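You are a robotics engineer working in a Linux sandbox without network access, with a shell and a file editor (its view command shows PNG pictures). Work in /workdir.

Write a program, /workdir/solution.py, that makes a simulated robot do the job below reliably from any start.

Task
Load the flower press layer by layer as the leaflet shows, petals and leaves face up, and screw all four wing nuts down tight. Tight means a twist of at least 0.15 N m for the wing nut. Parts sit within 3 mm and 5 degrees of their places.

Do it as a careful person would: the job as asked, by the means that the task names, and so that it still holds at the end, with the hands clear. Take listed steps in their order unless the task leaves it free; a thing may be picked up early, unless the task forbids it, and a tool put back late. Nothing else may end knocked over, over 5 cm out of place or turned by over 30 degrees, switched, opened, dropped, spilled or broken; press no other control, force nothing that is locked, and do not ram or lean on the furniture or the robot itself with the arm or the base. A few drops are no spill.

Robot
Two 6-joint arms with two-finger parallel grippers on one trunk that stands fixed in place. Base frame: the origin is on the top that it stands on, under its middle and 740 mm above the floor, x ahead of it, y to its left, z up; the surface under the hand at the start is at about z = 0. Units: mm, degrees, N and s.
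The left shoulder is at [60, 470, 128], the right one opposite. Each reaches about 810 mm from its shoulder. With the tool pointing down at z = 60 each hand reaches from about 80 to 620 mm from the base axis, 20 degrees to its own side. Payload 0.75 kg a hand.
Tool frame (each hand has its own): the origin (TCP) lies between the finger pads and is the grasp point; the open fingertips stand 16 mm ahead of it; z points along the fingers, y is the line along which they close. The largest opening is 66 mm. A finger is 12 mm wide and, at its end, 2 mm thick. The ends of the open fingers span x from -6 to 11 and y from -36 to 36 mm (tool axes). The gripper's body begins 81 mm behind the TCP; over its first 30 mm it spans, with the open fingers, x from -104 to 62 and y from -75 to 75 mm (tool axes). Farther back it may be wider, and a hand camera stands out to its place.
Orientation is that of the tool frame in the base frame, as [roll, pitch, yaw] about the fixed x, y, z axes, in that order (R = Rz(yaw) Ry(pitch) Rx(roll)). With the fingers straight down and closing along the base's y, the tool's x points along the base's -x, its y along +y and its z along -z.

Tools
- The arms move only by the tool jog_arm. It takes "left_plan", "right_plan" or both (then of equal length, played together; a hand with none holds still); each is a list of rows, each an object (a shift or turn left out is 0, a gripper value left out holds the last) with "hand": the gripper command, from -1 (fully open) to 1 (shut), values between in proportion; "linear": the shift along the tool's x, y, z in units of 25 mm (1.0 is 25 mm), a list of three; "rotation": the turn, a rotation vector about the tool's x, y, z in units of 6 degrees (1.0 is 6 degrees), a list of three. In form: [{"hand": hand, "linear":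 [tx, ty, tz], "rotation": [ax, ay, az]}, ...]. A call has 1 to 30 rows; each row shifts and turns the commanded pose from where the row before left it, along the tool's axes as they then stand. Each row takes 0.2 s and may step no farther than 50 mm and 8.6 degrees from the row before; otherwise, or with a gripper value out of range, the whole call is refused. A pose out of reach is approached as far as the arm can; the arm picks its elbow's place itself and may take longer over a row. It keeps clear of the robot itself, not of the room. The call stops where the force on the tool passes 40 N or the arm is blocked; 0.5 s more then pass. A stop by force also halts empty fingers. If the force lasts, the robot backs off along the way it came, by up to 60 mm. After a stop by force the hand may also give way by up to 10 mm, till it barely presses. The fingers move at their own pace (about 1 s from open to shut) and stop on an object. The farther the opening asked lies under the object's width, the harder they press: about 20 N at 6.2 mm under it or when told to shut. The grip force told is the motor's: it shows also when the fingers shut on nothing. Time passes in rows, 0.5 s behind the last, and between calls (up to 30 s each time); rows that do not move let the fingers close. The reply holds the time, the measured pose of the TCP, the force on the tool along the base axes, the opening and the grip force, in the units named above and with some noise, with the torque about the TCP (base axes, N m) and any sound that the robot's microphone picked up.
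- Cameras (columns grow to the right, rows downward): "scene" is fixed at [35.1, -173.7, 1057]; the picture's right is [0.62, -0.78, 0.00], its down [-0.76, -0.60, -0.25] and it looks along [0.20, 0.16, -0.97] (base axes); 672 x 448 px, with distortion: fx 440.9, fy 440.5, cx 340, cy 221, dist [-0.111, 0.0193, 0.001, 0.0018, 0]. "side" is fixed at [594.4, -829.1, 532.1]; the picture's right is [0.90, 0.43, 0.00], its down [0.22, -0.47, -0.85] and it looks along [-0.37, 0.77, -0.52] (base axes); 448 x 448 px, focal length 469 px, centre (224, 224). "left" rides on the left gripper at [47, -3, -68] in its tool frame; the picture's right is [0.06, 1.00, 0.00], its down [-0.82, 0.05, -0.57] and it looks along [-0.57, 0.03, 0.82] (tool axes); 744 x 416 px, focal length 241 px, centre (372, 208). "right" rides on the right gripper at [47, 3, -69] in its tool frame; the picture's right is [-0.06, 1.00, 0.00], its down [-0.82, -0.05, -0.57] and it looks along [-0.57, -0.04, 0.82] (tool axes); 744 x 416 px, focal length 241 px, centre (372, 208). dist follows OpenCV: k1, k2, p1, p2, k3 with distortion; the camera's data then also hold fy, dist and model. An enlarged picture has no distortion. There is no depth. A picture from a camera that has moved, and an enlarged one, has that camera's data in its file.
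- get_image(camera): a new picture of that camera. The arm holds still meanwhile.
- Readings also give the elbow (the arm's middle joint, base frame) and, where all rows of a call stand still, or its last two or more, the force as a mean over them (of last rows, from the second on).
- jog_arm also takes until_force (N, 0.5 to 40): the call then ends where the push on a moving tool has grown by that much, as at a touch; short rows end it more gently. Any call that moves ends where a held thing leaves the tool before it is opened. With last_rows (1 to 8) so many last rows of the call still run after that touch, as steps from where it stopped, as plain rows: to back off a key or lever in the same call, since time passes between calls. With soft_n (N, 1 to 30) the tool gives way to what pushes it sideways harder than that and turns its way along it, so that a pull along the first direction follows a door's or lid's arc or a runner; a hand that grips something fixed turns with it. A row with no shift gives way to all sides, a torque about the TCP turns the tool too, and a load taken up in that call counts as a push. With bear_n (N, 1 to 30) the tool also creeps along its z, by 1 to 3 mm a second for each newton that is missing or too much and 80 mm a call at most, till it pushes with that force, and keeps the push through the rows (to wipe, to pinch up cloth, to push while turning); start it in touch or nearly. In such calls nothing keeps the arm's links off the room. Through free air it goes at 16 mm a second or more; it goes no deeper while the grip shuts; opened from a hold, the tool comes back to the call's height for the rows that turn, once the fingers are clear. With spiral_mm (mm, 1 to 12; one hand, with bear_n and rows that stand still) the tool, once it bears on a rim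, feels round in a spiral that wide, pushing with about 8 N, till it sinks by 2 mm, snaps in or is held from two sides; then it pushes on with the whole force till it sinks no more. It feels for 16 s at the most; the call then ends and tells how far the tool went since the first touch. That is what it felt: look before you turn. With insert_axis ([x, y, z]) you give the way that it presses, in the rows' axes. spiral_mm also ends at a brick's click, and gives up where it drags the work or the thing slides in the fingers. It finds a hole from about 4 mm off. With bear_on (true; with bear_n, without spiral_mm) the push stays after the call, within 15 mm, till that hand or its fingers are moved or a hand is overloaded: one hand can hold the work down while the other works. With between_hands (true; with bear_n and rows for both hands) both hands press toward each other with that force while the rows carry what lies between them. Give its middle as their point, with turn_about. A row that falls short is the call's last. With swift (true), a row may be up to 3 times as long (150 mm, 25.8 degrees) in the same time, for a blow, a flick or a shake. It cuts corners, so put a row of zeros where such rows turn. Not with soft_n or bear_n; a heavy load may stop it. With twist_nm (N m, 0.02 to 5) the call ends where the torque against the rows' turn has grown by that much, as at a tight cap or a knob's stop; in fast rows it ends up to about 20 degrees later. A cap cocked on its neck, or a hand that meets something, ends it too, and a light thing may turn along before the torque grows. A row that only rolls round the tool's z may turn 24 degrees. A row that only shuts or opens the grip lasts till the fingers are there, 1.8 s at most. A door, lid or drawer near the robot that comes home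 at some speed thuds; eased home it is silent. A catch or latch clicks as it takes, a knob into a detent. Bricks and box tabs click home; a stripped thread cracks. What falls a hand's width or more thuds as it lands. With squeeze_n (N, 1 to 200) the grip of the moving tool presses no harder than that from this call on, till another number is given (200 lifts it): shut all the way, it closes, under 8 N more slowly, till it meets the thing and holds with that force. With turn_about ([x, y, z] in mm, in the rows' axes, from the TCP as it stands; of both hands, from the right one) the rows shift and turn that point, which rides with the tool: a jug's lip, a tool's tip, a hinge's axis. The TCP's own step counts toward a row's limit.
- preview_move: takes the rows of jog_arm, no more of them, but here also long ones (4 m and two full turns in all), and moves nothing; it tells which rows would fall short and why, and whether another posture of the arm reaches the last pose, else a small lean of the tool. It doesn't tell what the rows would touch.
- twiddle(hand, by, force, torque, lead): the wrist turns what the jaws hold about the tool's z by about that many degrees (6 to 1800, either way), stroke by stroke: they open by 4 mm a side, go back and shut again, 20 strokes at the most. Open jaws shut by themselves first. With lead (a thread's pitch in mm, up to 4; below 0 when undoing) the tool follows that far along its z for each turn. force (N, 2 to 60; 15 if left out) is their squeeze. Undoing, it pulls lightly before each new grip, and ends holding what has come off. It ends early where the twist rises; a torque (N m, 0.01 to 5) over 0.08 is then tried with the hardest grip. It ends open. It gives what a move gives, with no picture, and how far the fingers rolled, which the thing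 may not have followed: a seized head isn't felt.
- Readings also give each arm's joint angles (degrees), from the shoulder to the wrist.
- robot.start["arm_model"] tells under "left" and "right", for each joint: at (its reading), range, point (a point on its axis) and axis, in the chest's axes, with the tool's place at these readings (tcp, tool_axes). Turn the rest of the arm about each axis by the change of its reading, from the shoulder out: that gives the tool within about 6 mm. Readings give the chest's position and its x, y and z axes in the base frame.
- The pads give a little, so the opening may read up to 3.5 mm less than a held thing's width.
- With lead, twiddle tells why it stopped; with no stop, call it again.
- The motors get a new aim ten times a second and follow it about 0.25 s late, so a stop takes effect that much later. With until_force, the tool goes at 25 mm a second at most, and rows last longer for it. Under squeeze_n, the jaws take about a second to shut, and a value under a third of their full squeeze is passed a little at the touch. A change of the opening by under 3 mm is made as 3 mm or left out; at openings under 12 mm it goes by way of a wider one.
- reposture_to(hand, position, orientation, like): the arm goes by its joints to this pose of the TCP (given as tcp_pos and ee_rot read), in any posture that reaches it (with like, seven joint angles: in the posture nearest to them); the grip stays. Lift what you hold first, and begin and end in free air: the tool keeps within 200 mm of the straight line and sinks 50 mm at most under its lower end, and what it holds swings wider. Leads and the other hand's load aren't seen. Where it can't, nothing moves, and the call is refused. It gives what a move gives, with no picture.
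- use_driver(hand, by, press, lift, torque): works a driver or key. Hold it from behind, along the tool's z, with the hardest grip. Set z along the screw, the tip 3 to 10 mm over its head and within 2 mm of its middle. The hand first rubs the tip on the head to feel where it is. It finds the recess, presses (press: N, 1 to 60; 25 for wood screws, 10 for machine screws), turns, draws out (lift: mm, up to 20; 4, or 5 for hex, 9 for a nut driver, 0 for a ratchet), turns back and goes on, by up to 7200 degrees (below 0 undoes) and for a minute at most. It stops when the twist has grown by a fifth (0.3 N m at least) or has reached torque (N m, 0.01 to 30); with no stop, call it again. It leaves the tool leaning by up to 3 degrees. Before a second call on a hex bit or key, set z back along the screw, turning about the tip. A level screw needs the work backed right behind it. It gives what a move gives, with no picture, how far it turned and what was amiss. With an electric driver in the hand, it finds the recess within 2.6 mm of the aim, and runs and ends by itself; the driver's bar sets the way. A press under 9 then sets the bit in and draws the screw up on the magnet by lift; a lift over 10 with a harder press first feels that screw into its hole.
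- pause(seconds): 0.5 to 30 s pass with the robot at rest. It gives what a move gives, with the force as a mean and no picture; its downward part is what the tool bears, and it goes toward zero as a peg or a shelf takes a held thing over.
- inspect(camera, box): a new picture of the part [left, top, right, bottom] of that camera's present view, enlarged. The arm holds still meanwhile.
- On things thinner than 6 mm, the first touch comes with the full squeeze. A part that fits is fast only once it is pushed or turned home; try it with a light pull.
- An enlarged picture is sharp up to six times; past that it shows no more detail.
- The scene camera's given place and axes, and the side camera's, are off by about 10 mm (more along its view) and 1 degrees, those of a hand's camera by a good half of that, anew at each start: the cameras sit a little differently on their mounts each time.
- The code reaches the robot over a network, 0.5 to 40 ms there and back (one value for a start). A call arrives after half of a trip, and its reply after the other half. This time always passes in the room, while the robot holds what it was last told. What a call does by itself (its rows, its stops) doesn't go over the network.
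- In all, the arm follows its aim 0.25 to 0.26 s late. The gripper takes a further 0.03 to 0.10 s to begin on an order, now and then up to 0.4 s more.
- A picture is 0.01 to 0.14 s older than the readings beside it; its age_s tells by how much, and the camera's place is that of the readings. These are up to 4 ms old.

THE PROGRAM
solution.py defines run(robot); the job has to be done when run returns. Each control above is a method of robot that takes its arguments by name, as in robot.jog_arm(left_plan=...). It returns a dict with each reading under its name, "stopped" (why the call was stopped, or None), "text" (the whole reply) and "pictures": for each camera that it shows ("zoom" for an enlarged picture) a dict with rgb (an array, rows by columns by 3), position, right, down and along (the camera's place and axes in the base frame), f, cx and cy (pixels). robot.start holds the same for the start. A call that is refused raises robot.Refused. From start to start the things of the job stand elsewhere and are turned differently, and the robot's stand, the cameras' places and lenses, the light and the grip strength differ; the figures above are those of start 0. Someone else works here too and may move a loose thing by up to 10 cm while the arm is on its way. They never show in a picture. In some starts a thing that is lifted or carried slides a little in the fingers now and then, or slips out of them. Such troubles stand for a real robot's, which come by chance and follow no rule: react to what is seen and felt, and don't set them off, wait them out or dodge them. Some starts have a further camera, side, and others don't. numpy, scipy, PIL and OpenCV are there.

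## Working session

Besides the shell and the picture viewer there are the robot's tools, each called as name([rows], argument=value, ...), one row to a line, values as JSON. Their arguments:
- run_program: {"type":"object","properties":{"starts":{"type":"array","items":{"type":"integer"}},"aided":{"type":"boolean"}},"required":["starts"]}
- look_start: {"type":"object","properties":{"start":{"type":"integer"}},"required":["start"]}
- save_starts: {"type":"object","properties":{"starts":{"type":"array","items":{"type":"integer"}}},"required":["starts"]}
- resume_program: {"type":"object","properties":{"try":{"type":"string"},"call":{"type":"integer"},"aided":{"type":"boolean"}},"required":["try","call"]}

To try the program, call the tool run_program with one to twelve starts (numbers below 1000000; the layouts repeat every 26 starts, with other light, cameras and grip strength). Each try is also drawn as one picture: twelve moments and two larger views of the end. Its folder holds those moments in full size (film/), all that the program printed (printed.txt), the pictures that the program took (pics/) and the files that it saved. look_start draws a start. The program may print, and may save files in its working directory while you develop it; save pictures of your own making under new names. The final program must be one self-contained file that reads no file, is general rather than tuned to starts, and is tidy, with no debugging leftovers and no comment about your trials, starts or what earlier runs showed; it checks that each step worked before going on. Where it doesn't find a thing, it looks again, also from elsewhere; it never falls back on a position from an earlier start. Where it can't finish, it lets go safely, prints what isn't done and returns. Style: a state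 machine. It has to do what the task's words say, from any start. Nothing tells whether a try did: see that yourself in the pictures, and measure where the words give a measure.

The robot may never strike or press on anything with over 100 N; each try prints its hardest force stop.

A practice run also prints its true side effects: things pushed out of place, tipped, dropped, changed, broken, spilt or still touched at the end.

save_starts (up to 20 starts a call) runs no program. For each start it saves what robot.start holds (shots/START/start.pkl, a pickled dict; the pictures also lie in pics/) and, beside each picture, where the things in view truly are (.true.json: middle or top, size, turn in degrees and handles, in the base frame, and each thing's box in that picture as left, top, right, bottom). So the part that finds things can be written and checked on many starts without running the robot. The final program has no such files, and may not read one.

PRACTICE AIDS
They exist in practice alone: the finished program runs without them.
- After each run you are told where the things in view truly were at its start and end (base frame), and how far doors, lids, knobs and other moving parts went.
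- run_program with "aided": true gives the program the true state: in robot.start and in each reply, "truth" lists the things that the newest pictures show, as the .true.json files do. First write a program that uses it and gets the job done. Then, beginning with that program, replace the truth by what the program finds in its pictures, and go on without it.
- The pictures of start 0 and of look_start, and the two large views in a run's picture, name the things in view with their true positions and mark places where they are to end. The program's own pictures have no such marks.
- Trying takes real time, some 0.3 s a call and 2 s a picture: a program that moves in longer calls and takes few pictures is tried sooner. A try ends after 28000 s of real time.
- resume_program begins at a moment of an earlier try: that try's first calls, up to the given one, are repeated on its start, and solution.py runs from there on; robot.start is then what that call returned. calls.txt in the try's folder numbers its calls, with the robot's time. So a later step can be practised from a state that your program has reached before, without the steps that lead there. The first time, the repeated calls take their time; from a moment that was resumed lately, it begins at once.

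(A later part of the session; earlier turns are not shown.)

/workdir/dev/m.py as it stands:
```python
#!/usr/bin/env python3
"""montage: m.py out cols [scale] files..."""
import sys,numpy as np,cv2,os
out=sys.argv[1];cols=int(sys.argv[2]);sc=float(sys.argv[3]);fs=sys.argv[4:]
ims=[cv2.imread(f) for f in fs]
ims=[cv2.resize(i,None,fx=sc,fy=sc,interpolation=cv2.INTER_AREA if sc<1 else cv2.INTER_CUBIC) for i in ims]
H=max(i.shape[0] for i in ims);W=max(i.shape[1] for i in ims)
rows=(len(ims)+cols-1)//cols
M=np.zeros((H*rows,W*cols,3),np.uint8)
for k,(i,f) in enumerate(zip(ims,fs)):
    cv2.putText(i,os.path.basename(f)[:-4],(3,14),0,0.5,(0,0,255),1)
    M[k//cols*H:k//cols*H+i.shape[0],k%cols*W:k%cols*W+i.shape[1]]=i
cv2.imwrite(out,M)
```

```bash
cd /workdir && awk '/^\[8[0-9][0-9] .*FETCH_PART/{f=1} f' runs/046_start3/trace.txt | grep -v "press s=\|top_board\|stud s=" | cut -c1-250 | head -120
```

```text
[857 1374s] == FETCH_PART right L9 C4 N1 (239.4 -65.2 1.4 y141.2 t0.0)
    [861] pick wing_nut s=0.90 n=163 (207.1 -254.5 5.6 y63.3 t89.8) 
    [864] pick wing_nut s=0.94 n=224 (206.9 -254.6 5.9 y63.7 t89.2) 
[871 1392s]    creep 7 calls, miss [0.36 0.09 0.62]
    [875] check_load wing_nut s=0.90 n=155 (202.3 -257.5 21.2 y63.2 t90.4) 
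    [880] check_load wing_nut s=0.92 n=242 (218.9 -264.3 34.1 y-146.4 t20.6) 
[886 1416s]    creep 4 calls, miss [ 0.6  -0.45  0.23]
    [889] fit_small_part collar s=0.35 n=140 (208.6 -261.8 9.3 y150.7 t88.8) 
    [889] fit_small_part wing_nut s=0.33 n=215 (210.7 -264.0 10.7 y130.0 t118.9) 
[889 1418s] !! TROUBLE the wing nut has not stayed where it was put
[889 1418s] == RECOVER right L9 C4 N1 (239.4 -65.2 1.4 y141.2 t0.0)
[891 1422s] == FIND_PRESS right L9 C4 N1 (239.4 -65.2 1.4 y141.2 t0.0)
[895 1430s] == SURVEY right L9 C4 N1 (239.0 -65.1 0.0 y141.1 t0.0)
    [898] fit_small_part collar s=0.44 n=153 (221.9 -275.4 8.9 y-134.1 t89.9) 
    [898] fit_small_part wing_nut s=0.82 n=134 (218.5 -272.5 -0.2 y29.1 t0.1) 
    [899] fit_small_part collar s=0.53 n=128 (289.8 -358.3 9.1 y-100.5 t90.9) 
    [899] fit_small_part wing_nut s=0.85 n=124 (281.6 -365.0 6.8 y160.9 t90.3) 
    [912] fit_small_part collar s=0.36 n=170 (139.6 -268.7 0.1 y-0.0 t0.0) 
    [912] fit_small_part wing_nut s=0.92 n=134 (140.5 -263.1 6.4 y-36.9 t90.7) 
[914 1456s] parts wing nut(218.5 -272.5 -0.2 y29.1 t0.1) wing nut(281.6 -365.0 6.8 y160.9 t90.3) wing nut(140.5 -263.1 6.4 y-36.9 t90.7)
[914 1456s] == START_NUT right L9 C4 N1 (239.0 -65.1 0.0 y141.1 t0.0)
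    [916] pick wing_nut s=0.65 n=118 (218.2 -271.3 0.2 y28.4 t0.4) 
    [919] pick wing_nut s=0.87 n=158 (217.9 -271.2 0.2 y28.1 t1.0) 
[921 1467s]    creep 2 calls, miss [0.95 1.26 0.57]
    [925] check_load wing_nut s=0.93 n=108 (217.2 -274.7 13.7 y28.2 t2.2) 
    [929] check_load wing_nut s=0.87 n=122 (271.5 -128.6 121.6 y-168.0 t7.0) 
    [935] check_load wing_nut s=0.84 n=120 (271.2 -124.6 107.6 y-168.7 t0.2) 
    [941] start_nut wing_nut s=0.85 n=72 (269.7 -124.8 71.4 y176.5 t0.0) 
[942 1504s] == RUN_DOWN right L9 C4 N2 (239.4 -64.5 1.3 y140.9 t0.0)
    [947] reach_nut wing_nut s=0.93 n=158 (270.3 -125.1 71.6 y-82.0 t0.3) 
    [955] reach_nut wing_nut s=0.90 n=181 (269.7 -125.4 72.1 y-82.1 t0.3) 
[958 1535s]    creep 3 calls, miss [ 0.75  0.71 -0.27]
[994 1622s] == FETCH_PART right L9 C4 N2 (239.6 -64.8 1.6 y141.0 t0.0)
    [999] pick wing_nut s=0.78 n=157 (140.8 -262.2 7.7 y-37.1 t89.8) 
    [1002] pick wing_nut s=0.93 n=230 (140.6 -262.1 7.3 y-36.7 t90.9) 
[1009 1645s]    creep 7 calls, miss [-0.04  1.09  0.56]
    [1013] check_load wing_nut s=0.96 n=161 (139.4 -267.6 23.7 y-38.0 t89.5) 
    [1017] check_load wing_nut s=0.96 n=196 (168.2 -231.6 40.8 y89.8 t90.6) 
[1022 1665s]    creep 3 calls, miss [-0.51 -0.08  0.36]
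    [1025] fit_small_part collar s=0.50 n=90 (179.1 -234.1 8.8 y-48.4 t91.2) 
    [1025] fit_small_part wing_nut s=0.60 n=179 (165.7 -228.7 7.0 y82.6 t91.2) 
[1025 1668s] == FETCH_PART right L9 C4 N2 (239.6 -64.8 1.6 y141.0 t0.0)
    [1028] pick wing_nut s=0.80 n=186 (164.9 -230.7 6.8 y89.9 t93.4) 
    [1031] pick wing_nut s=0.94 n=258 (165.2 -230.4 7.8 y88.5 t90.2) 
[1038 1690s]    creep 7 calls, miss [0.04 0.31 1.02]
    [1042] check_load wing_nut s=0.68 n=183 (166.2 -230.7 18.5 y91.5 t91.8) 
    [1046] check_load wing_nut s=0.07 n=142 (162.9 -227.7 32.9 y74.5 t29.0) 
[1046 1705s] !! TROUBLE the wing nut is not in the fingers as it should be
[1046 1705s] == RECOVER right L9 C4 N2 (239.6 -64.8 1.6 y141.0 t0.0)
[1048 1709s] == FIND_PRESS right L9 C4 N2 (239.6 -64.8 1.6 y141.0 t0.0)
[1051 1712s] == SURVEY right L9 C4 N2 (239.3 -65.8 0.0 y140.5 t0.0)
    [1054] fit_small_part collar s=0.34 n=158 (281.4 -359.3 -0.0 y-0.0 t0.0) 
    [1054] fit_small_part wing_nut s=0.90 n=122 (281.4 -365.3 6.9 y160.9 t90.1) 
    [1069] fit_small_part collar s=0.51 n=54 (169.6 -228.6 9.0 y87.6 t91.6) 
    [1069] fit_small_part wing_nut s=0.78 n=106 (167.1 -231.4 6.8 y90.7 t88.9) 
[1069 1736s] parts wing nut(281.4 -365.3 6.9 y160.9 t90.1) wing nut(167.1 -231.4 6.8 y90.7 t88.9)
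[1069 1736s] == FETCH_PART right L9 C4 N2 (239.3 -65.8 0.0 y140.5 t0.0)
    [1071] pick wing_nut s=0.84 n=196 (165.1 -230.7 5.9 y89.7 t89.6) 
    [1074] pick wing_nut s=0.88 n=263 (165.0 -230.6 6.2 y89.5 t91.8) 
[1081 1751s]    creep 7 calls, miss [ 0.13 -0.1   1.03]
    [1085] check_load wing_nut s=0.71 n=178 (166.0 -230.6 17.3 y92.3 t92.2) 
    [1089] check_load wing_nut s=0.09 n=148 (164.0 -226.5 33.0 y83.7 t30.1) 
[1089 1767s] !! TROUBLE the wing nut is not in the fingers as it should be
[1089 1767s] == RECOVER right L9 C4 N2 (239.3 -65.8 0.0 y140.5 t0.0)
[1091 1770s] == FIND_PRESS right L9 C4 N2 (239.3 -65.8 0.0 y140.5 t0.0)
[1094 1773s] == SURVEY right L9 C4 N2 (238.5 -65.2 0.0 y140.5 t0.0)
    [1097] fit_small_part collar s=0.51 n=62 (278.8 -355.5 9.1 y74.5 t87.3) 
    [1097] fit_small_part wing_nut s=0.84 n=124 (281.2 -364.9 6.8 y160.6 t91.2) 
    [1100] fit_small_part collar s=0.36 n=141 (317.2 -145.8 8.9 y-74.4 t87.8) 
    [1100] fit_small_part wing_nut s=0.33 n=131 (314.4 -149.3 10.6 y-139.4 t118.6) 
    [1113] fit_small_part collar s=0.52 n=102 (180.2 -235.1 9.0 y-54.7 t92.7) 
    [1113] fit_small_part wing_nut s=0.67 n=106 (166.5 -231.0 6.9 y91.5 t88.9) 
[1113 1798s] parts wing nut(281.2 -364.9 6.8 y160.6 t91.2) wing nut(166.5 -231.0 6.9 y91.5 t88.9)
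[1113 1798s] == FETCH_PART right L9 C4 N2 (238.5 -65.2 0.0 y140.5 t0.0)
    [1115] pick wing_nut s=0.82 n=204 (165.4 -230.7 6.9 y89.0 t90.8) 
    [1119] pick wing_nut s=0.90 n=263 (165.3 -230.4 5.6 y88.2 t90.3) 
[1126 1815s]    creep 7 calls, miss [-0.7   0.3   1.12]
    [1130] check_load wing_nut s=0.74 n=165 (166.4 -230.7 15.5 y91.4 t85.5) 
    [1134] check_load wing_nut s=0.11 n=109 (166.6 -226.5 33.0 y91.4 t5.3) 
[1134 1831s] !! TROUBLE the wing nut is not in the fingers as it should be
[1134 1831s] == RECOVER right L9 C4 N2 (238.5 -65.2 0.0 y140.5 t0.0)
```

```bash
cd /workdir && R=runs/046_start3/ov; python3 dev/m.py v/a.jpg 3 0.62 $R/0880_wing_nut.jpg $R/0889_wing_nut.jpg $R/1025_wing_nut.jpg $R/1031_wing_nut.jpg $R/1042_wing_nut.jpg $R/1046_wing_nut.jpg $R/1085_wing_nut.jpg $R/1130_wing_nut.jpg $R/0875_wing_nut.jpg; sed -n '/^864 /,/^889 /p;/^1031 /,/^1047 /p' runs/046_start3/log.txt | cut -c1-230
```

```text
864 inspect 1385.6 right 0 {}      
865 jog_arm 1387.4 right 6 {} [222.8, -260.7, 20.3] [33.7, 7.4, 0.0, 130.4, 28.7, 60.7, 42.6] [2.5, 0.7, 3.0] [-0.05, 0.22, 0.08] 49.6 0.0
866 jog_arm 1388.2 right 1 {} [222.8, -260.4, 18.5] [33.8, 7.8, 0.0, 130.4, 28.7, 60.3, 42.5] [1.5, -0.8, 4.0] [-0.1, 0.18, 0.12] 49.6 0.1
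867 jog_arm 1388.9 right 1 {} [222.9, -260.3, 18.0] [33.8, 7.8, 0.0, 130.4, 28.8, 60.2, 42.4] [1.0, -2.4, 6.4] [-0.04, 0.13, 0.14] 49.6 0.1
868 jog_arm 1389.6 right 1 {} [223.1, -260.3, 17.8] [33.8, 7.8, 0.0, 130.5, 28.8, 60.2, 42.2] [1.3, -1.3, 9.2] [-0.18, 0.16, 0.17] 49.6 0.1
869 jog_arm 1390.3 right 1 {} [223.1, -260.3, 17.8] [33.8, 7.8, 0.0, 130.5, 28.8, 60.2, 42.1] [1.7, -1.0, 11.9] [-0.28, 0.16, 0.24] 49.6 0.0
870 jog_arm 1391.1 right 1 {} [223.1, -260.3, 17.8] [33.8, 7.8, 0.0, 130.5, 28.9, 60.2, 42.1] [1.1, -3.2, 16.7] [-0.32, 0.18, 0.31] 49.6 0.0
871 jog_arm 1391.8 right 1 {} [223.1, -260.3, 17.8] [33.8, 7.9, 0.0, 130.5, 28.9, 60.2, 42.1] [-0.3, -4.3, 16.3] [-0.3, 0.13, 0.26] 49.6 0.0
872 jog_arm 1392.5 right 1 {} [223.2, -260.3, 17.8] [33.8, 7.8, 0.0, 130.5, 28.9, 60.2, 42.1] [2.8, -0.4, 7.8] [-0.23, -0.12, 0.14] 49.6 0.1
873 jog_arm 1394.5 right 1 {'squeeze_n': 6} [222.7, -260.0, 17.9] [33.8, 7.9, 0.0, 130.5, 29.1, 60.3, 42.2] [0.0, -0.9, 3.6] [0.04, -0.1, -0.03] 32.2 8.0
874 jog_arm 1396.0 right 5 {} [218.0, -263.0, 32.6] [33.8, 5.6, 0.0, 130.0, 28.0, 63.9, 44.6] [0.3, -0.1, -6.2] [0.11, -0.23, -0.14] 32.2 7.7
875 inspect 1396.0 right 0 {}      
876 jog_arm 1397.4 right 4 {} [218.3, -262.9, 63.2] [33.8, 1.3, 0.0, 128.0, 26.7, 69.6, 47.7] [0.2, 0.4, -4.8] [0.13, -0.18, -0.14] 32.2 7.7
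877 jog_arm 1401.5 right 18 {} [214.8, -260.8, 62.1] [27.8, -0.6, 0.0, 134.1, 38.3, 65.9, -41.7] [6.3, 3.1, -2.4] [-0.07, 0.18, 0.15] 32.2 7.8
878 jog_arm 1405.7 right 18 {} [216.9, -261.5, 60.5] [21.9, -2.7, 0.0, 141.1, 50.1, 61.7, -131.0] [7.0, 2.6, -2.4] [-0.05, 0.16, 0.18] 32.2 7.7
879 jog_arm 1407.2 right 5 {} [217.9, -262.6, 59.2] [21.6, -2.7, 0.0, 141.4, 50.5, 61.2, -132.1] [1.2, 0.0, 3.3] [-0.01, 0.13, 0.28] 32.2 7.7
880 inspect 1407.2 right 0 {}      
881 jog_arm 1409.6 right 9 {} [217.9, -262.8, 41.7] [21.6, 0.5, 0.0, 142.5, 52.4, 58.3, -135.6] [0.8, -0.4, 3.4] [0.02, 0.15, 0.2] 32.2 7.7
882 jog_arm 1411.9 right 9 {} [215.8, -263.1, 42.3] [21.6, 0.5, 0.0, 142.5, 52.1, 58.8, -135.0] [1.5, -0.5, 4.0] [0.0, 0.15, 0.19] 32.2 7.6
883 jog_arm 1413.5 right 5 {} [217.0, -262.6, 31.7] [21.8, 2.3, 0.0, 143.1, 53.6, 56.6, -137.1] [0.8, -0.3, 4.0] [0.04, 0.17, 0.23] 32.2 7.7
884 jog_arm 1414.2 right 1 {} [216.9, -262.6, 30.1] [21.8, 2.7, 0.0, 143.1, 53.8, 56.4, -137.6] [1.3, 0.3, 3.3] [0.04, 0.15, 0.16] 32.2 8.1
885 jog_arm 1414.9 right 1 {} [216.9, -262.6, 29.6] [21.8, 2.8, 0.0, 143.2, 53.9, 56.3, -137.7] [1.6, 0.4, 2.9] [0.04, 0.19, 0.23] 32.2 7.9
886 jog_arm 1415.7 right 1 {} [216.3, -262.8, 27.9] [21.8, 3.0, 0.0, 143.4, 54.2, 56.1, -138.1] [1.5, 0.0, 3.8] [0.06, 0.22, 0.2] 32.2 8.3
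887 jog_arm 1416.6 right 1 {} [215.9, -262.6, 27.4] [21.8, 3.0, 0.0, 143.6, 54.5, 55.8, -138.6] [3.0, -0.5, 0.5] [0.08, 0.16, 0.16] 50.0 0.1
888 jog_arm 1418.3 right 6 {} [226.0, -287.9, 54.7] [15.4, -1.7, 0.0, 141.4, 47.2, 63.8, -134.1] [-0.3, 1.9, -5.9] [-0.03, -0.21, -0.16] 50.0 0.0
889 inspect 1418.3 right 0 {}      
1031 inspect 1683.5 right 0 {}      
1032 jog_arm 1685.3 right 6 {} [181.9, -228.3, 18.7] [47.6, 11.3, 0.0, 125.1, 23.7, 65.5, 35.4] [-0.3, -0.3, 2.9] [-0.16, 0.2, 0.1] 50.3 0.1
1033 jog_arm 1686.0 right 1 {} [181.9, -228.3, 18.5] [47.6, 11.3, 0.0, 125.1, 23.7, 65.5, 35.3] [1.2, 0.2, 5.9] [-0.08, 0.16, 0.14] 50.0 0.1
1034 jog_arm 1686.8 right 1 {} [182.0, -228.2, 18.4] [47.6, 11.3, 0.0, 125.1, 23.8, 65.4, 35.0] [-0.1, -1.5, 9.4] [-0.02, 0.12, 0.16] 50.0 0.0
1035 jog_arm 1687.5 right 1 {} [182.0, -228.1, 18.3] [47.5, 11.4, 0.0, 125.1, 23.9, 65.4, 34.8] [-1.1, -3.8, 15.4] [0.03, -0.19, 0.13] 49.6 0.0
1036 jog_arm 1688.2 right 1 {} [182.0, -228.1, 18.3] [47.5, 11.4, 0.0, 125.1, 23.9, 65.4, 34.7] [-0.8, -5.0, 19.2] [-0.13, -0.21, 0.23] 49.6 0.1
1037 jog_arm 1689.0 right 1 {} [182.0, -228.1, 18.2] [47.5, 11.4, 0.0, 125.1, 24.0, 65.5, 34.7] [-2.0, -6.0, 24.4] [-0.3, -0.07, 0.29] 49.6 0.0
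1038 jog_arm 1689.7 right 1 {} [182.1, -228.1, 18.2] [47.4, 11.4, 0.0, 125.1, 24.0, 65.5, 34.7] [-1.5, -6.1, 26.4] [-0.38, -0.01, 0.33] 49.6 0.0
1039 jog_arm 1690.4 right 1 {} [182.1, -228.1, 18.3] [47.4, 11.4, 0.0, 125.1, 24.0, 65.5, 34.7] [1.0, 0.1, 12.9] [-0.22, -0.13, 0.21] 50.0 0.1
1040 jog_arm 1696.0 right 1 {'squeeze_n': 6} [182.1, -228.1, 18.3] [47.3, 11.4, 0.0, 125.1, 24.1, 65.5, 34.8] [-0.7, -2.6, 11.9] [-0.1, -0.14, 0.12] 47.7 3.9
1041 jog_arm 1697.5 right 5 {} [179.4, -231.3, 32.8] [47.3, 9.5, 0.0, 124.5, 23.4, 69.0, 37.0] [0.3, -0.1, -5.5] [0.14, -0.12, -0.16] 33.7 0.0
1042 inspect 1697.5 right 0 {}      
1043 jog_arm 1699.4 right 4 {} [179.5, -231.4, 83.6] [47.2, 3.1, 0.0, 121.0, 22.4, 78.3, 40.6] [0.2, 0.4, -4.4] [0.21, -0.14, -0.12] 0.0 22.2
1044 jog_arm 1703.8 right 19 {} [157.2, -237.3, 77.9] [98.6, -7.8, 0.0, 141.2, -46.7, 64.0, 127.4] [-1.2, 5.4, -1.5] [-0.18, -0.05, -0.21] 0.0 24.7
1045 jog_arm 1705.3 right 5 {} [156.9, -236.1, 56.9] [98.6, -4.3, 0.0, 142.8, -49.1, 60.0, 132.5] [-1.4, 1.0, 3.7] [-0.15, -0.11, -0.2] 0.0 25.2
1046 inspect 1705.3 right 0 {}      
1047 jog_arm 1706.9 right 1 {} [156.7, -235.4, 56.6] [98.7, -4.1, 0.0, 142.9, -49.3, 59.8, 132.6] [-1.8, 1.7, 3.3] [-0.13, -0.11, -0.17] 50.0 0.2
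```

View /workdir/v/a.jpg

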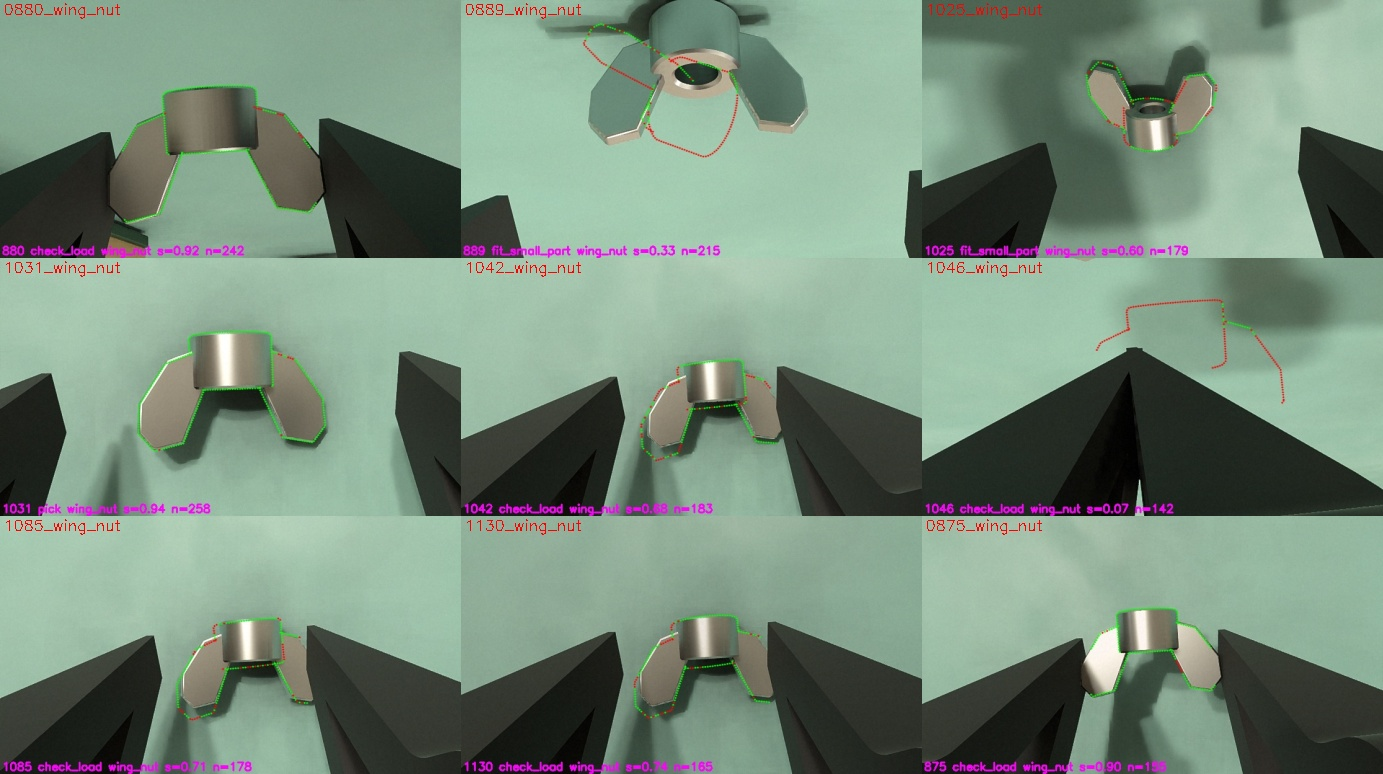

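```bash
cd /workdir && awk '/^\[2[6-9][0-9] .*LAY_LAYER/{f=1} /^\[3[5-9][0-9]/{f=0} f' runs/046_start5/trace.txt | cut -c1-220 | head -60; echo ......;  awk '/^\[9[0-9][0-9] .*FETCH_PART|^\[89[0-9] .*FETCH_PART/{f=1} f' runs/046_start5/trace.txt | grep -v "press s=\|top_board\|stud s=" | cut -c1-250 | head -50
```

```text
[266 457s] == LAY_LAYER left L1 C0 N0 (265.9 -54.9 -0.2 y-30.6 t0.0)
    [269] pick pink_blotter s=0.99 n=433 (390.0 248.3 17.7 y-17.2 t0.0) 
    [272] pick pink_blotter s=0.99 n=445 (389.8 248.2 17.8 y-17.2 t0.2) 
[275 475s]    creep 3 calls, miss [0.19 0.26 0.34]
    [279] check_load pink_blotter s=0.97 n=371 (385.7 251.5 24.5 y-16.9 t1.7) 
    [283] check_load pink_blotter s=0.99 n=375 (314.6 33.7 89.7 y149.6 t1.8) 
    [284] lay_layer press s=0.94 n=276 (266.5 -56.1 0.3 y-30.7 t0.2) 
    [288] check_load pink_blotter s=0.99 n=374 (264.0 -48.8 98.0 y149.2 t1.3) 
    [291] check_load pink_blotter s=0.99 n=372 (265.8 -55.4 82.1 y149.2 t0.6) 
    [293] check_load pink_blotter s=0.99 n=369 (266.0 -56.4 63.1 y149.3 t0.6) 
[295 506s] == SIGHT_PRESS left L1 C0 N0 (265.9 -54.9 -0.2 y-30.6 t0.0)
    [298] sight_press pink_blotter s=0.96 n=454 (266.0 -55.6 25.7 y-30.6 t0.1) 
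    [299] sight press s=0.72 n=469 (266.1 -55.0 -0.1 y-30.6 t0.2) 
[299 509s] !! TROUBLE the pink blotter does not lie in its place
[299 509s] == RECOVER left L1 C0 N0 (265.8 -55.1 -0.1 y-30.6 t0.0)
[301 511s] == FIND_PRESS left L1 C0 N0 (265.8 -55.1 -0.1 y-30.6 t0.0)
    [305] find_press press s=0.98 n=578 (265.5 -55.0 0.4 y-30.7 t0.3) 
[305 520s] == SURVEY left L1 C0 N0 (265.5 -55.0 0.0 y-30.7 t0.0)
    [307] find_sheets card s=0.85 n=210 (219.3 296.8 16.7 y164.2 t0.3) 
    [309] find_sheets card s=0.98 n=214 (363.5 162.1 17.6 y165.6 t0.3) 
    [311] find_sheets card s=0.97 n=240 (414.0 335.7 17.3 y164.5 t0.4) 
    [313] find_sheets card s=0.98 n=268 (438.1 420.3 16.4 y165.7 t0.3) 
    [315] find_sheets card s=0.65 n=146 (575.8 265.5 16.1 y90.6 t0.1) 
    [317] find_sheets card s=0.98 n=307 (269.0 469.3 16.9 y162.7 t0.1) 
    [319] find_sheets card s=0.99 n=294 (244.5 383.1 18.1 y165.8 t0.2) 
[319 543s] parts card(219.3 296.8 16.7 y164.2 t0.0) white blotter(363.5 162.1 17.6 y165.6 t0.0) pad(414.0 335.7 17.3 y164.5 t0.0) green blotter(438.1 420.3 16.4 y165.7 t0.0) card(269.0 469.3 16.9 y162.7 t0.0) card(244.5 
[319 543s] == SIGHT_PRESS left L1 C0 N0 (265.5 -55.0 0.0 y-30.7 t0.0)
    [322] sight_press pink_blotter s=0.98 n=424 (266.0 -55.3 25.7 y-30.6 t0.2) 
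    [323] sight press s=0.98 n=487 (266.2 -54.8 -0.0 y-30.6 t0.3) 
[323 554s] == LAY_LAYER left L1 C0 N0 (265.9 -55.0 -0.0 y-30.6 t0.0)
[323 554s] !! TROUBLE no pink blotter is to be seen
[323 554s] == RECOVER left L1 C0 N0 (265.9 -55.0 -0.0 y-30.6 t0.0)
[325 557s] == FIND_PRESS left L1 C0 N0 (265.9 -55.0 -0.0 y-30.6 t0.0)
    [330] find_press press s=0.99 n=576 (265.5 -54.5 0.4 y-30.7 t0.3) 
[330 567s] == SURVEY left L1 C0 N0 (265.5 -54.5 0.0 y-30.7 t0.0)
    [332] find_sheets card s=0.67 n=168 (214.5 299.0 16.6 y164.4 t0.4) 
    [334] find_sheets card s=0.97 n=251 (363.5 162.0 17.5 y165.7 t0.3) 
    [336] find_sheets card s=0.56 n=167 (606.2 244.0 16.5 y15.6 t0.2) 
    [338] find_sheets card s=0.99 n=294 (414.0 334.4 16.9 y164.2 t0.2) 
    [340] find_sheets card s=0.52 n=198 (614.3 343.3 16.3 y16.1 t0.1) 
    [342] find_sheets card s=0.99 n=290 (243.9 382.9 17.5 y165.9 t0.2) 
    [344] find_sheets card s=0.99 n=267 (219.5 297.3 18.1 y164.4 t0.3) 
[344 590s] parts white blotter(363.5 162.0 17.5 y165.7 t0.0) green blotter(438.2 420.4 16.1 y165.7 t0.0) pad(414.0 334.4 16.9 y164.2 t0.0) card(243.9 382.9 17.5 y165.9 t0.0) card(268.4 469.9 16.5 y162.7 t0.0) card(219.5 
[344 590s] == SIGHT_PRESS left L1 C0 N0 (265.5 -54.5 0.0 y-30.7 t0.0)
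    [347] sight_press pink_blotter s=0.97 n=420 (266.0 -55.3 25.6 y-30.6 t0.2) 
    [348] sight press s=0.97 n=446 (266.2 -54.8 -0.2 y-30.6 t0.2) 
[348 602s] == LAY_LAYER left L2 C0 N0 (265.9 -54.9 -0.2 y-30.6 t0.0)
    [351] pick card s=0.99 n=421 (220.9 296.8 17.6 y-15.7 t0.1) 
    [354] pick card s=0.99 n=448 (221.1 296.7 17.5 y-15.6 t0.1) 
......
[899 1503s] == FETCH_PART right L9 C4 N1 (268.4 -63.5 0.2 y-36.1 t0.0)
    [904] pick wing_nut s=0.89 n=138 (408.2 -102.5 7.0 y148.8 t90.2) 
    [906] pick wing_nut s=0.88 n=188 (407.7 -101.4 4.6 y148.6 t89.2) 
[909 1524s]    creep 3 calls, miss [ 1.44 -0.23  0.06]
    [913] check_load wing_nut s=0.90 n=101 (400.5 -106.4 7.5 y147.4 t91.1) 
    [917] check_load wing_nut s=0.90 n=128 (383.3 -172.5 30.7 y90.9 t90.3) 
[922 1546s]    creep 3 calls, miss [0.38 0.09 0.41]
    [925] fit_small_part collar s=0.60 n=119 (388.2 -177.6 8.8 y128.2 t91.2) 
    [925] fit_small_part wing_nut s=0.57 n=201 (393.3 -176.4 0.2 y41.9 t0.0) 
[925 1549s] !! TROUBLE the wing nut has not stayed where it was put
[925 1549s] == RECOVER right L9 C4 N1 (268.4 -63.5 0.2 y-36.1 t0.0)
[927 1552s] == FIND_PRESS right L9 C4 N1 (268.4 -63.5 0.2 y-36.1 t0.0)
[931 1558s] == SURVEY right L9 C4 N1 (267.7 -63.6 0.0 y-36.2 t0.0)
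    [934] fit_small_part collar s=0.58 n=49 (404.0 -182.2 9.0 y119.3 t89.1) 
    [934] fit_small_part wing_nut s=0.70 n=91 (399.6 -175.9 7.0 y84.2 t84.8) 
    [947] fit_small_part collar s=0.33 n=205 (189.1 -204.0 0.1 y0.0 t0.0) 
    [947] fit_small_part wing_nut s=0.93 n=162 (193.0 -206.8 6.7 y-91.3 t90.1) 
    [948] fit_small_part collar s=0.33 n=168 (142.5 -304.8 0.1 y-0.0 t0.0) 
    [948] fit_small_part wing_nut s=0.92 n=133 (135.9 -299.8 6.7 y75.5 t89.8) 
[950 1584s] parts wing nut(399.6 -175.9 7.0 y84.2 t84.8) wing nut(193.0 -206.8 6.7 y-91.3 t90.1) wing nut(135.9 -299.8 6.7 y75.5 t89.8)
[950 1584s] == FETCH_PART right L9 C4 N1 (267.7 -63.6 0.0 y-36.2 t0.0)
    [953] pick wing_nut s=0.87 n=194 (193.4 -206.8 6.2 y-90.4 t88.4) 
    [960] pick wing_nut s=0.95 n=269 (193.5 -206.4 6.6 y-90.5 t88.7) 
[964 1613s]    creep 4 calls, miss [-0.22  0.73 -0.04]
    [968] check_load wing_nut s=0.88 n=187 (191.9 -212.5 20.2 y-91.7 t88.4) 
    [973] check_load wing_nut s=0.92 n=188 (176.3 -205.7 38.6 y89.0 t88.4) 
[977 1635s]    creep 3 calls, miss [-0.5  -0.79 -0.29]
    [980] fit_small_part collar s=0.51 n=81 (176.0 -207.1 9.0 y86.4 t87.8) 
    [980] fit_small_part wing_nut s=0.67 n=147 (176.9 -205.3 7.3 y90.2 t92.6) 
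[980 1637s] == FETCH_PART right L9 C4 N1 (267.7 -63.6 0.0 y-36.2 t0.0)
    [983] pick wing_nut s=0.77 n=189 (176.4 -205.1 5.8 y88.6 t88.5) 
    [987] pick wing_nut s=0.90 n=250 (176.2 -204.8 4.7 y87.2 t90.5) 
[994 1656s]    creep 7 calls, miss [ 0.46 -0.18  0.71]
    [998] check_load wing_nut s=0.83 n=175 (172.6 -208.7 18.9 y85.0 t89.6) 
    [1002] check_load wing_nut s=0.87 n=231 (171.8 -207.1 31.2 y89.2 t20.7) 
[1007 1676s]    creep 3 calls, miss [-0.39 -1.39  0.43]
    [1010] fit_small_part collar s=0.44 n=149 (176.9 -205.0 8.6 y52.0 t88.7) 
    [1010] fit_small_part wing_nut s=0.52 n=218 (168.5 -208.7 10.3 y115.6 t117.8) 
[1010 1679s] !! TROUBLE the wing nut has not stayed where it was put
[1010 1679s] == RECOVER right L9 C4 N1 (267.7 -63.6 0.0 y-36.2 t0.0)
```

```bash
cd /workdir && awk '/^\[8[0-9][0-9] .*START_NUT/{f=1} f' runs/046_start7/trace.txt | grep -v "top_board\|fit_small_part collar" | cut -c1-250 | head -90
```

```text
[855 1380s] == START_NUT right L9 C4 N2 (194.1 -63.2 0.5 y56.2 t0.0)
    [857] pick wing_nut s=0.82 n=136 (320.2 -290.2 0.6 y-1.8 t0.5) 
    [862] pick wing_nut s=0.93 n=180 (320.1 -290.3 0.5 y-2.0 t0.8) 
[865 1398s]    creep 3 calls, miss [-0.05  0.15  0.27]
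    [869] check_load wing_nut s=0.90 n=129 (316.8 -293.9 11.8 y-2.1 t3.0) 
    [873] check_load wing_nut s=0.88 n=119 (206.7 -0.7 117.1 y-163.2 t0.6) 
    [874] sight press s=0.82 n=226 (193.9 -63.0 0.7 y56.3 t0.2) 
    [879] sight press s=0.83 n=207 (194.0 -63.3 1.0 y56.4 t0.6) 
    [880] spot_stud stud s=0.89 n=22 (204.2 3.3 1.0 y56.4 t0.0) 
    [881] check_load wing_nut s=0.83 n=118 (205.9 4.3 106.6 y-163.8 t0.5) 
    [890] start_nut wing_nut s=0.73 n=131 (208.3 4.0 71.6 y109.6 t0.3) 
    [895] check_load wing_nut s=0.51 n=124 (209.2 0.8 107.7 y-160.0 t2.3) 
    [896] sight press s=0.82 n=220 (193.8 -63.5 1.1 y56.4 t0.8) 
    [900] sight press s=0.85 n=215 (193.9 -63.2 0.9 y56.3 t0.3) 
    [901] spot_stud stud s=0.17 n=12 (205.1 4.1 0.9 y56.3 t0.0) 
    [902] check_load wing_nut s=0.79 n=116 (203.3 5.1 108.8 y-158.6 t4.4) 
    [907] start_nut wing_nut s=0.87 n=136 (206.1 4.5 72.2 y110.6 t0.1) 
[908 1484s] == RUN_DOWN right L9 C4 N3 (194.1 -62.9 0.9 y56.3 t0.0)
    [912] sight press s=0.94 n=99 (193.1 -64.6 0.4 y56.5 t0.1) 
    [913] reach_nut wing_nut s=0.60 n=159 (205.7 5.1 73.6 y109.3 t0.1) 
[913 1493s] !! TROUBLE the nut is not to be seen on its stud
[913 1493s] == RECOVER right L9 C4 N3 (193.0 -64.7 0.4 y56.5 t0.0)
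[915 1495s] == FIND_PRESS right L9 C4 N3 (193.0 -64.7 0.4 y56.5 t0.0)
    [918] find_press press s=0.86 n=413 (194.0 -64.7 -0.0 y56.4 t0.4) 
[918 1498s] == SURVEY right L9 C4 N3 (194.0 -64.7 0.0 y56.4 t0.0)
    [921] fit_small_part wing_nut s=0.33 n=144 (265.1 19.9 7.1 y-62.2 t90.1) 
    [924] fit_small_part wing_nut s=0.33 n=129 (218.7 43.4 10.6 y14.6 t118.1) 
    [935] fit_small_part wing_nut s=0.96 n=92 (215.2 -424.6 7.1 y-122.4 t90.3) 
[937 1526s] parts wing nut(215.2 -424.6 7.1 y-122.4 t90.3)
[937 1526s] == RUN_DOWN right L9 C4 N3 (194.0 -64.7 0.0 y56.4 t0.0)
    [939] sight press s=0.94 n=112 (193.1 -64.4 0.4 y56.5 t0.1) 
    [940] reach_nut wing_nut s=0.64 n=161 (205.9 5.2 73.0 y109.1 t0.1) 
    [947] reach_nut wing_nut s=0.61 n=167 (205.8 6.6 70.0 y105.1 t0.1) 
[947 1543s] !! TROUBLE the nut is not to be seen on its stud
[947 1543s] == RECOVER right L9 C4 N3 (193.1 -64.6 0.4 y56.5 t0.0)
[949 1546s] == FIND_PRESS right L9 C4 N3 (193.1 -64.6 0.4 y56.5 t0.0)
    [953] find_press press s=0.80 n=415 (193.9 -64.4 0.0 y56.5 t0.4) 
[953 1552s] == SURVEY right L9 C4 N3 (193.9 -64.4 0.0 y56.5 t0.0)
    [956] fit_small_part wing_nut s=0.81 n=160 (215.0 -424.1 6.9 y-122.8 t90.0) 
    [959] fit_small_part wing_nut s=0.38 n=124 (234.2 27.4 7.1 y-141.5 t91.7) 
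    [960] fit_small_part wing_nut s=0.33 n=112 (272.6 0.4 7.1 y72.1 t90.5) 
[972 1578s] parts wing nut(215.0 -424.1 6.9 y-122.8 t90.0)
[972 1578s] == RUN_DOWN right L9 C4 N3 (193.9 -64.4 0.0 y56.5 t0.0)
    [974] sight press s=0.95 n=91 (193.8 -64.6 0.6 y56.5 t0.4) 
    [975] reach_nut wing_nut s=0.65 n=166 (206.1 6.4 70.3 y104.6 t0.1) 
[975 1584s] !! TROUBLE the nut is not to be seen on its stud
[975 1584s] == RECOVER right L9 C4 N3 (193.3 -64.5 0.6 y56.5 t0.0)
[976 1585s] == FIND_PRESS right L9 C4 N3 (193.3 -64.5 0.6 y56.5 t0.0)
    [979] find_press press s=0.83 n=414 (193.7 -64.0 0.0 y56.5 t0.4) 
[979 1590s] == SURVEY right L9 C4 N3 (193.7 -64.0 0.0 y56.5 t0.0)
    [982] fit_small_part wing_nut s=0.33 n=135 (199.1 52.4 0.0 y109.2 t0.1) 
    [985] fit_small_part wing_nut s=0.35 n=147 (228.8 26.6 10.7 y175.7 t117.8) 
    [996] fit_small_part wing_nut s=0.00 n=151 (-40.6 -296.7 10.6 y45.0 t119.5) 
    [997] fit_small_part wing_nut s=0.88 n=87 (215.4 -424.5 7.1 y-122.8 t89.8) 
    [1000] fit_small_part wing_nut s=0.44 n=86 (287.8 2.8 10.5 y24.2 t120.3) 
[1000 1618s] parts wing nut(215.4 -424.5 7.1 y-122.8 t89.8)
[1000 1618s] == RUN_DOWN right L9 C4 N3 (193.7 -64.0 0.0 y56.5 t0.0)
    [1002] sight press s=0.96 n=81 (193.6 -64.7 0.5 y56.6 t0.3) 
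    [1003] reach_nut wing_nut s=0.55 n=165 (205.9 5.3 71.5 y104.5 t0.4) 
[1003 1624s] !! TROUBLE the nut is not to be seen on its stud
[1003 1624s] == RECOVER right L9 C4 N3 (193.2 -64.8 0.5 y56.6 t0.0)
[1004 1625s] == FIND_PRESS right L9 C4 N3 (193.2 -64.8 0.5 y56.6 t0.0)
    [1007] find_press press s=0.81 n=414 (193.9 -64.5 0.1 y56.5 t0.3) 
[1007 1630s] == SURVEY right L9 C4 N3 (193.9 -64.5 0.0 y56.5 t0.0)
    [1010] fit_small_part wing_nut s=0.31 n=121 (278.1 17.4 7.0 y-84.3 t88.2) 
    [1013] fit_small_part wing_nut s=0.44 n=106 (222.9 37.7 10.6 y118.9 t121.6) 
    [1014] fit_small_part wing_nut s=0.43 n=119 (270.6 2.0 7.1 y68.3 t84.4) 
    [1023] fit_small_part wing_nut s=0.79 n=153 (214.9 -423.9 5.8 y-123.1 t88.0) 
[1027 1658s] parts wing nut(214.9 -423.9 5.8 y-123.1 t88.0)
[1027 1658s] == RUN_DOWN right L9 C4 N3 (193.9 -64.5 0.0 y56.5 t0.0)
    [1031] sight press s=0.96 n=91 (193.4 -64.7 0.3 y56.5 t0.4) 
    [1032] reach_nut wing_nut s=0.62 n=170 (206.2 5.1 73.2 y107.6 t0.0) 
    [1036] reach_nut wing_nut s=0.73 n=172 (206.2 4.9 73.6 y104.8 t0.4) 
[1039 1683s]    creep 3 calls, miss [-0.34 -0.08 -0.4 ]
[1075 1768s] == FETCH_PART right L9 C4 N3 (193.0 -64.7 0.3 y56.5 t0.0)
    [1080] pick wing_nut s=0.80 n=132 (215.6 -423.5 6.2 y-123.0 t89.1) 
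    [1083] pick wing_nut s=0.87 n=184 (215.9 -423.6 6.8 y-122.9 t90.0) 
[1086 1787s]    creep 3 calls, miss [0.51 0.03 0.55]
    [1090] check_load wing_nut s=0.55 n=87 (212.5 -425.3 22.9 y-116.4 t89.0) 
[1090 1795s] !! TROUBLE the wing nut is not in the fingers as it should be
[1090 1795s] == RECOVER right L9 C4 N3 (193.0 -64.7 0.3 y56.5 t0.0)
```

```bash
cd /workdir && R=runs/046_start7/ov; Q=runs/046_start5/ov; python3 dev/m.py v/a.jpg 3 0.62 $R/0890_wing_nut.jpg $R/0907_wing_nut.jpg $R/0912_press.jpg $R/0913_wing_nut.jpg $R/0947_wing_nut.jpg $R/1036_wing_nut.jpg $R/1090_wing_nut.jpg $Q/0298_pink_blotter.jpg $Q/0913_wing_nut.jpg $Q/0917_wing_nut.jpg $Q/0925_wing_nut.jpg $Q/1010_wing_nut.jpg; sed -n '/^1083 /,/^1091 /p' runs/046_start7/log.txt | cut -c1-230
```

```text
1083 inspect 1783.6 right 0 {}      
1084 jog_arm 1785.5 right 6 {} [214.2, -415.8, 18.5] [26.6, -11.2, 0.0, 148.7, -7.2, 54.6, -24.3] [1.0, 0.1, 4.8] [-0.1, 0.27, -0.09] 49.7 0.1
1085 jog_arm 1786.2 right 1 {} [214.7, -415.4, 16.8] [26.6, -10.8, 0.0, 148.7, -7.3, 54.2, -24.3] [0.9, 1.3, 4.0] [-0.08, 0.25, -0.05] 49.7 0.1
1086 jog_arm 1786.9 right 1 {} [214.6, -415.8, 15.6] [26.6, -10.5, 0.0, 148.8, -7.3, 53.8, -24.0] [0.6, 0.9, 7.4] [-0.17, 0.2, -0.09] 49.7 0.0
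1087 jog_arm 1787.7 right 1 {} [213.1, -416.3, 15.9] [26.6, -10.5, 0.0, 148.8, -7.3, 54.3, -24.0] [2.7, 1.4, -3.9] [0.16, -0.23, 0.02] 49.7 0.1
1088 jog_arm 1793.2 right 1 {'squeeze_n': 6} [212.9, -416.7, 16.4] [26.8, -10.8, 0.0, 148.9, -7.6, 54.4, -23.9] [3.9, 1.7, -3.1] [0.03, 0.06, -0.05] 12.6 4.1
1089 jog_arm 1795.0 right 5 {} [209.4, -418.1, 33.8] [26.6, -14.5, 0.0, 147.9, -6.8, 59.6, -25.2] [-0.1, -0.4, -6.4] [0.11, -0.25, 0.05] 11.4 5.9
1090 inspect 1795.0 right 0 {}      
```

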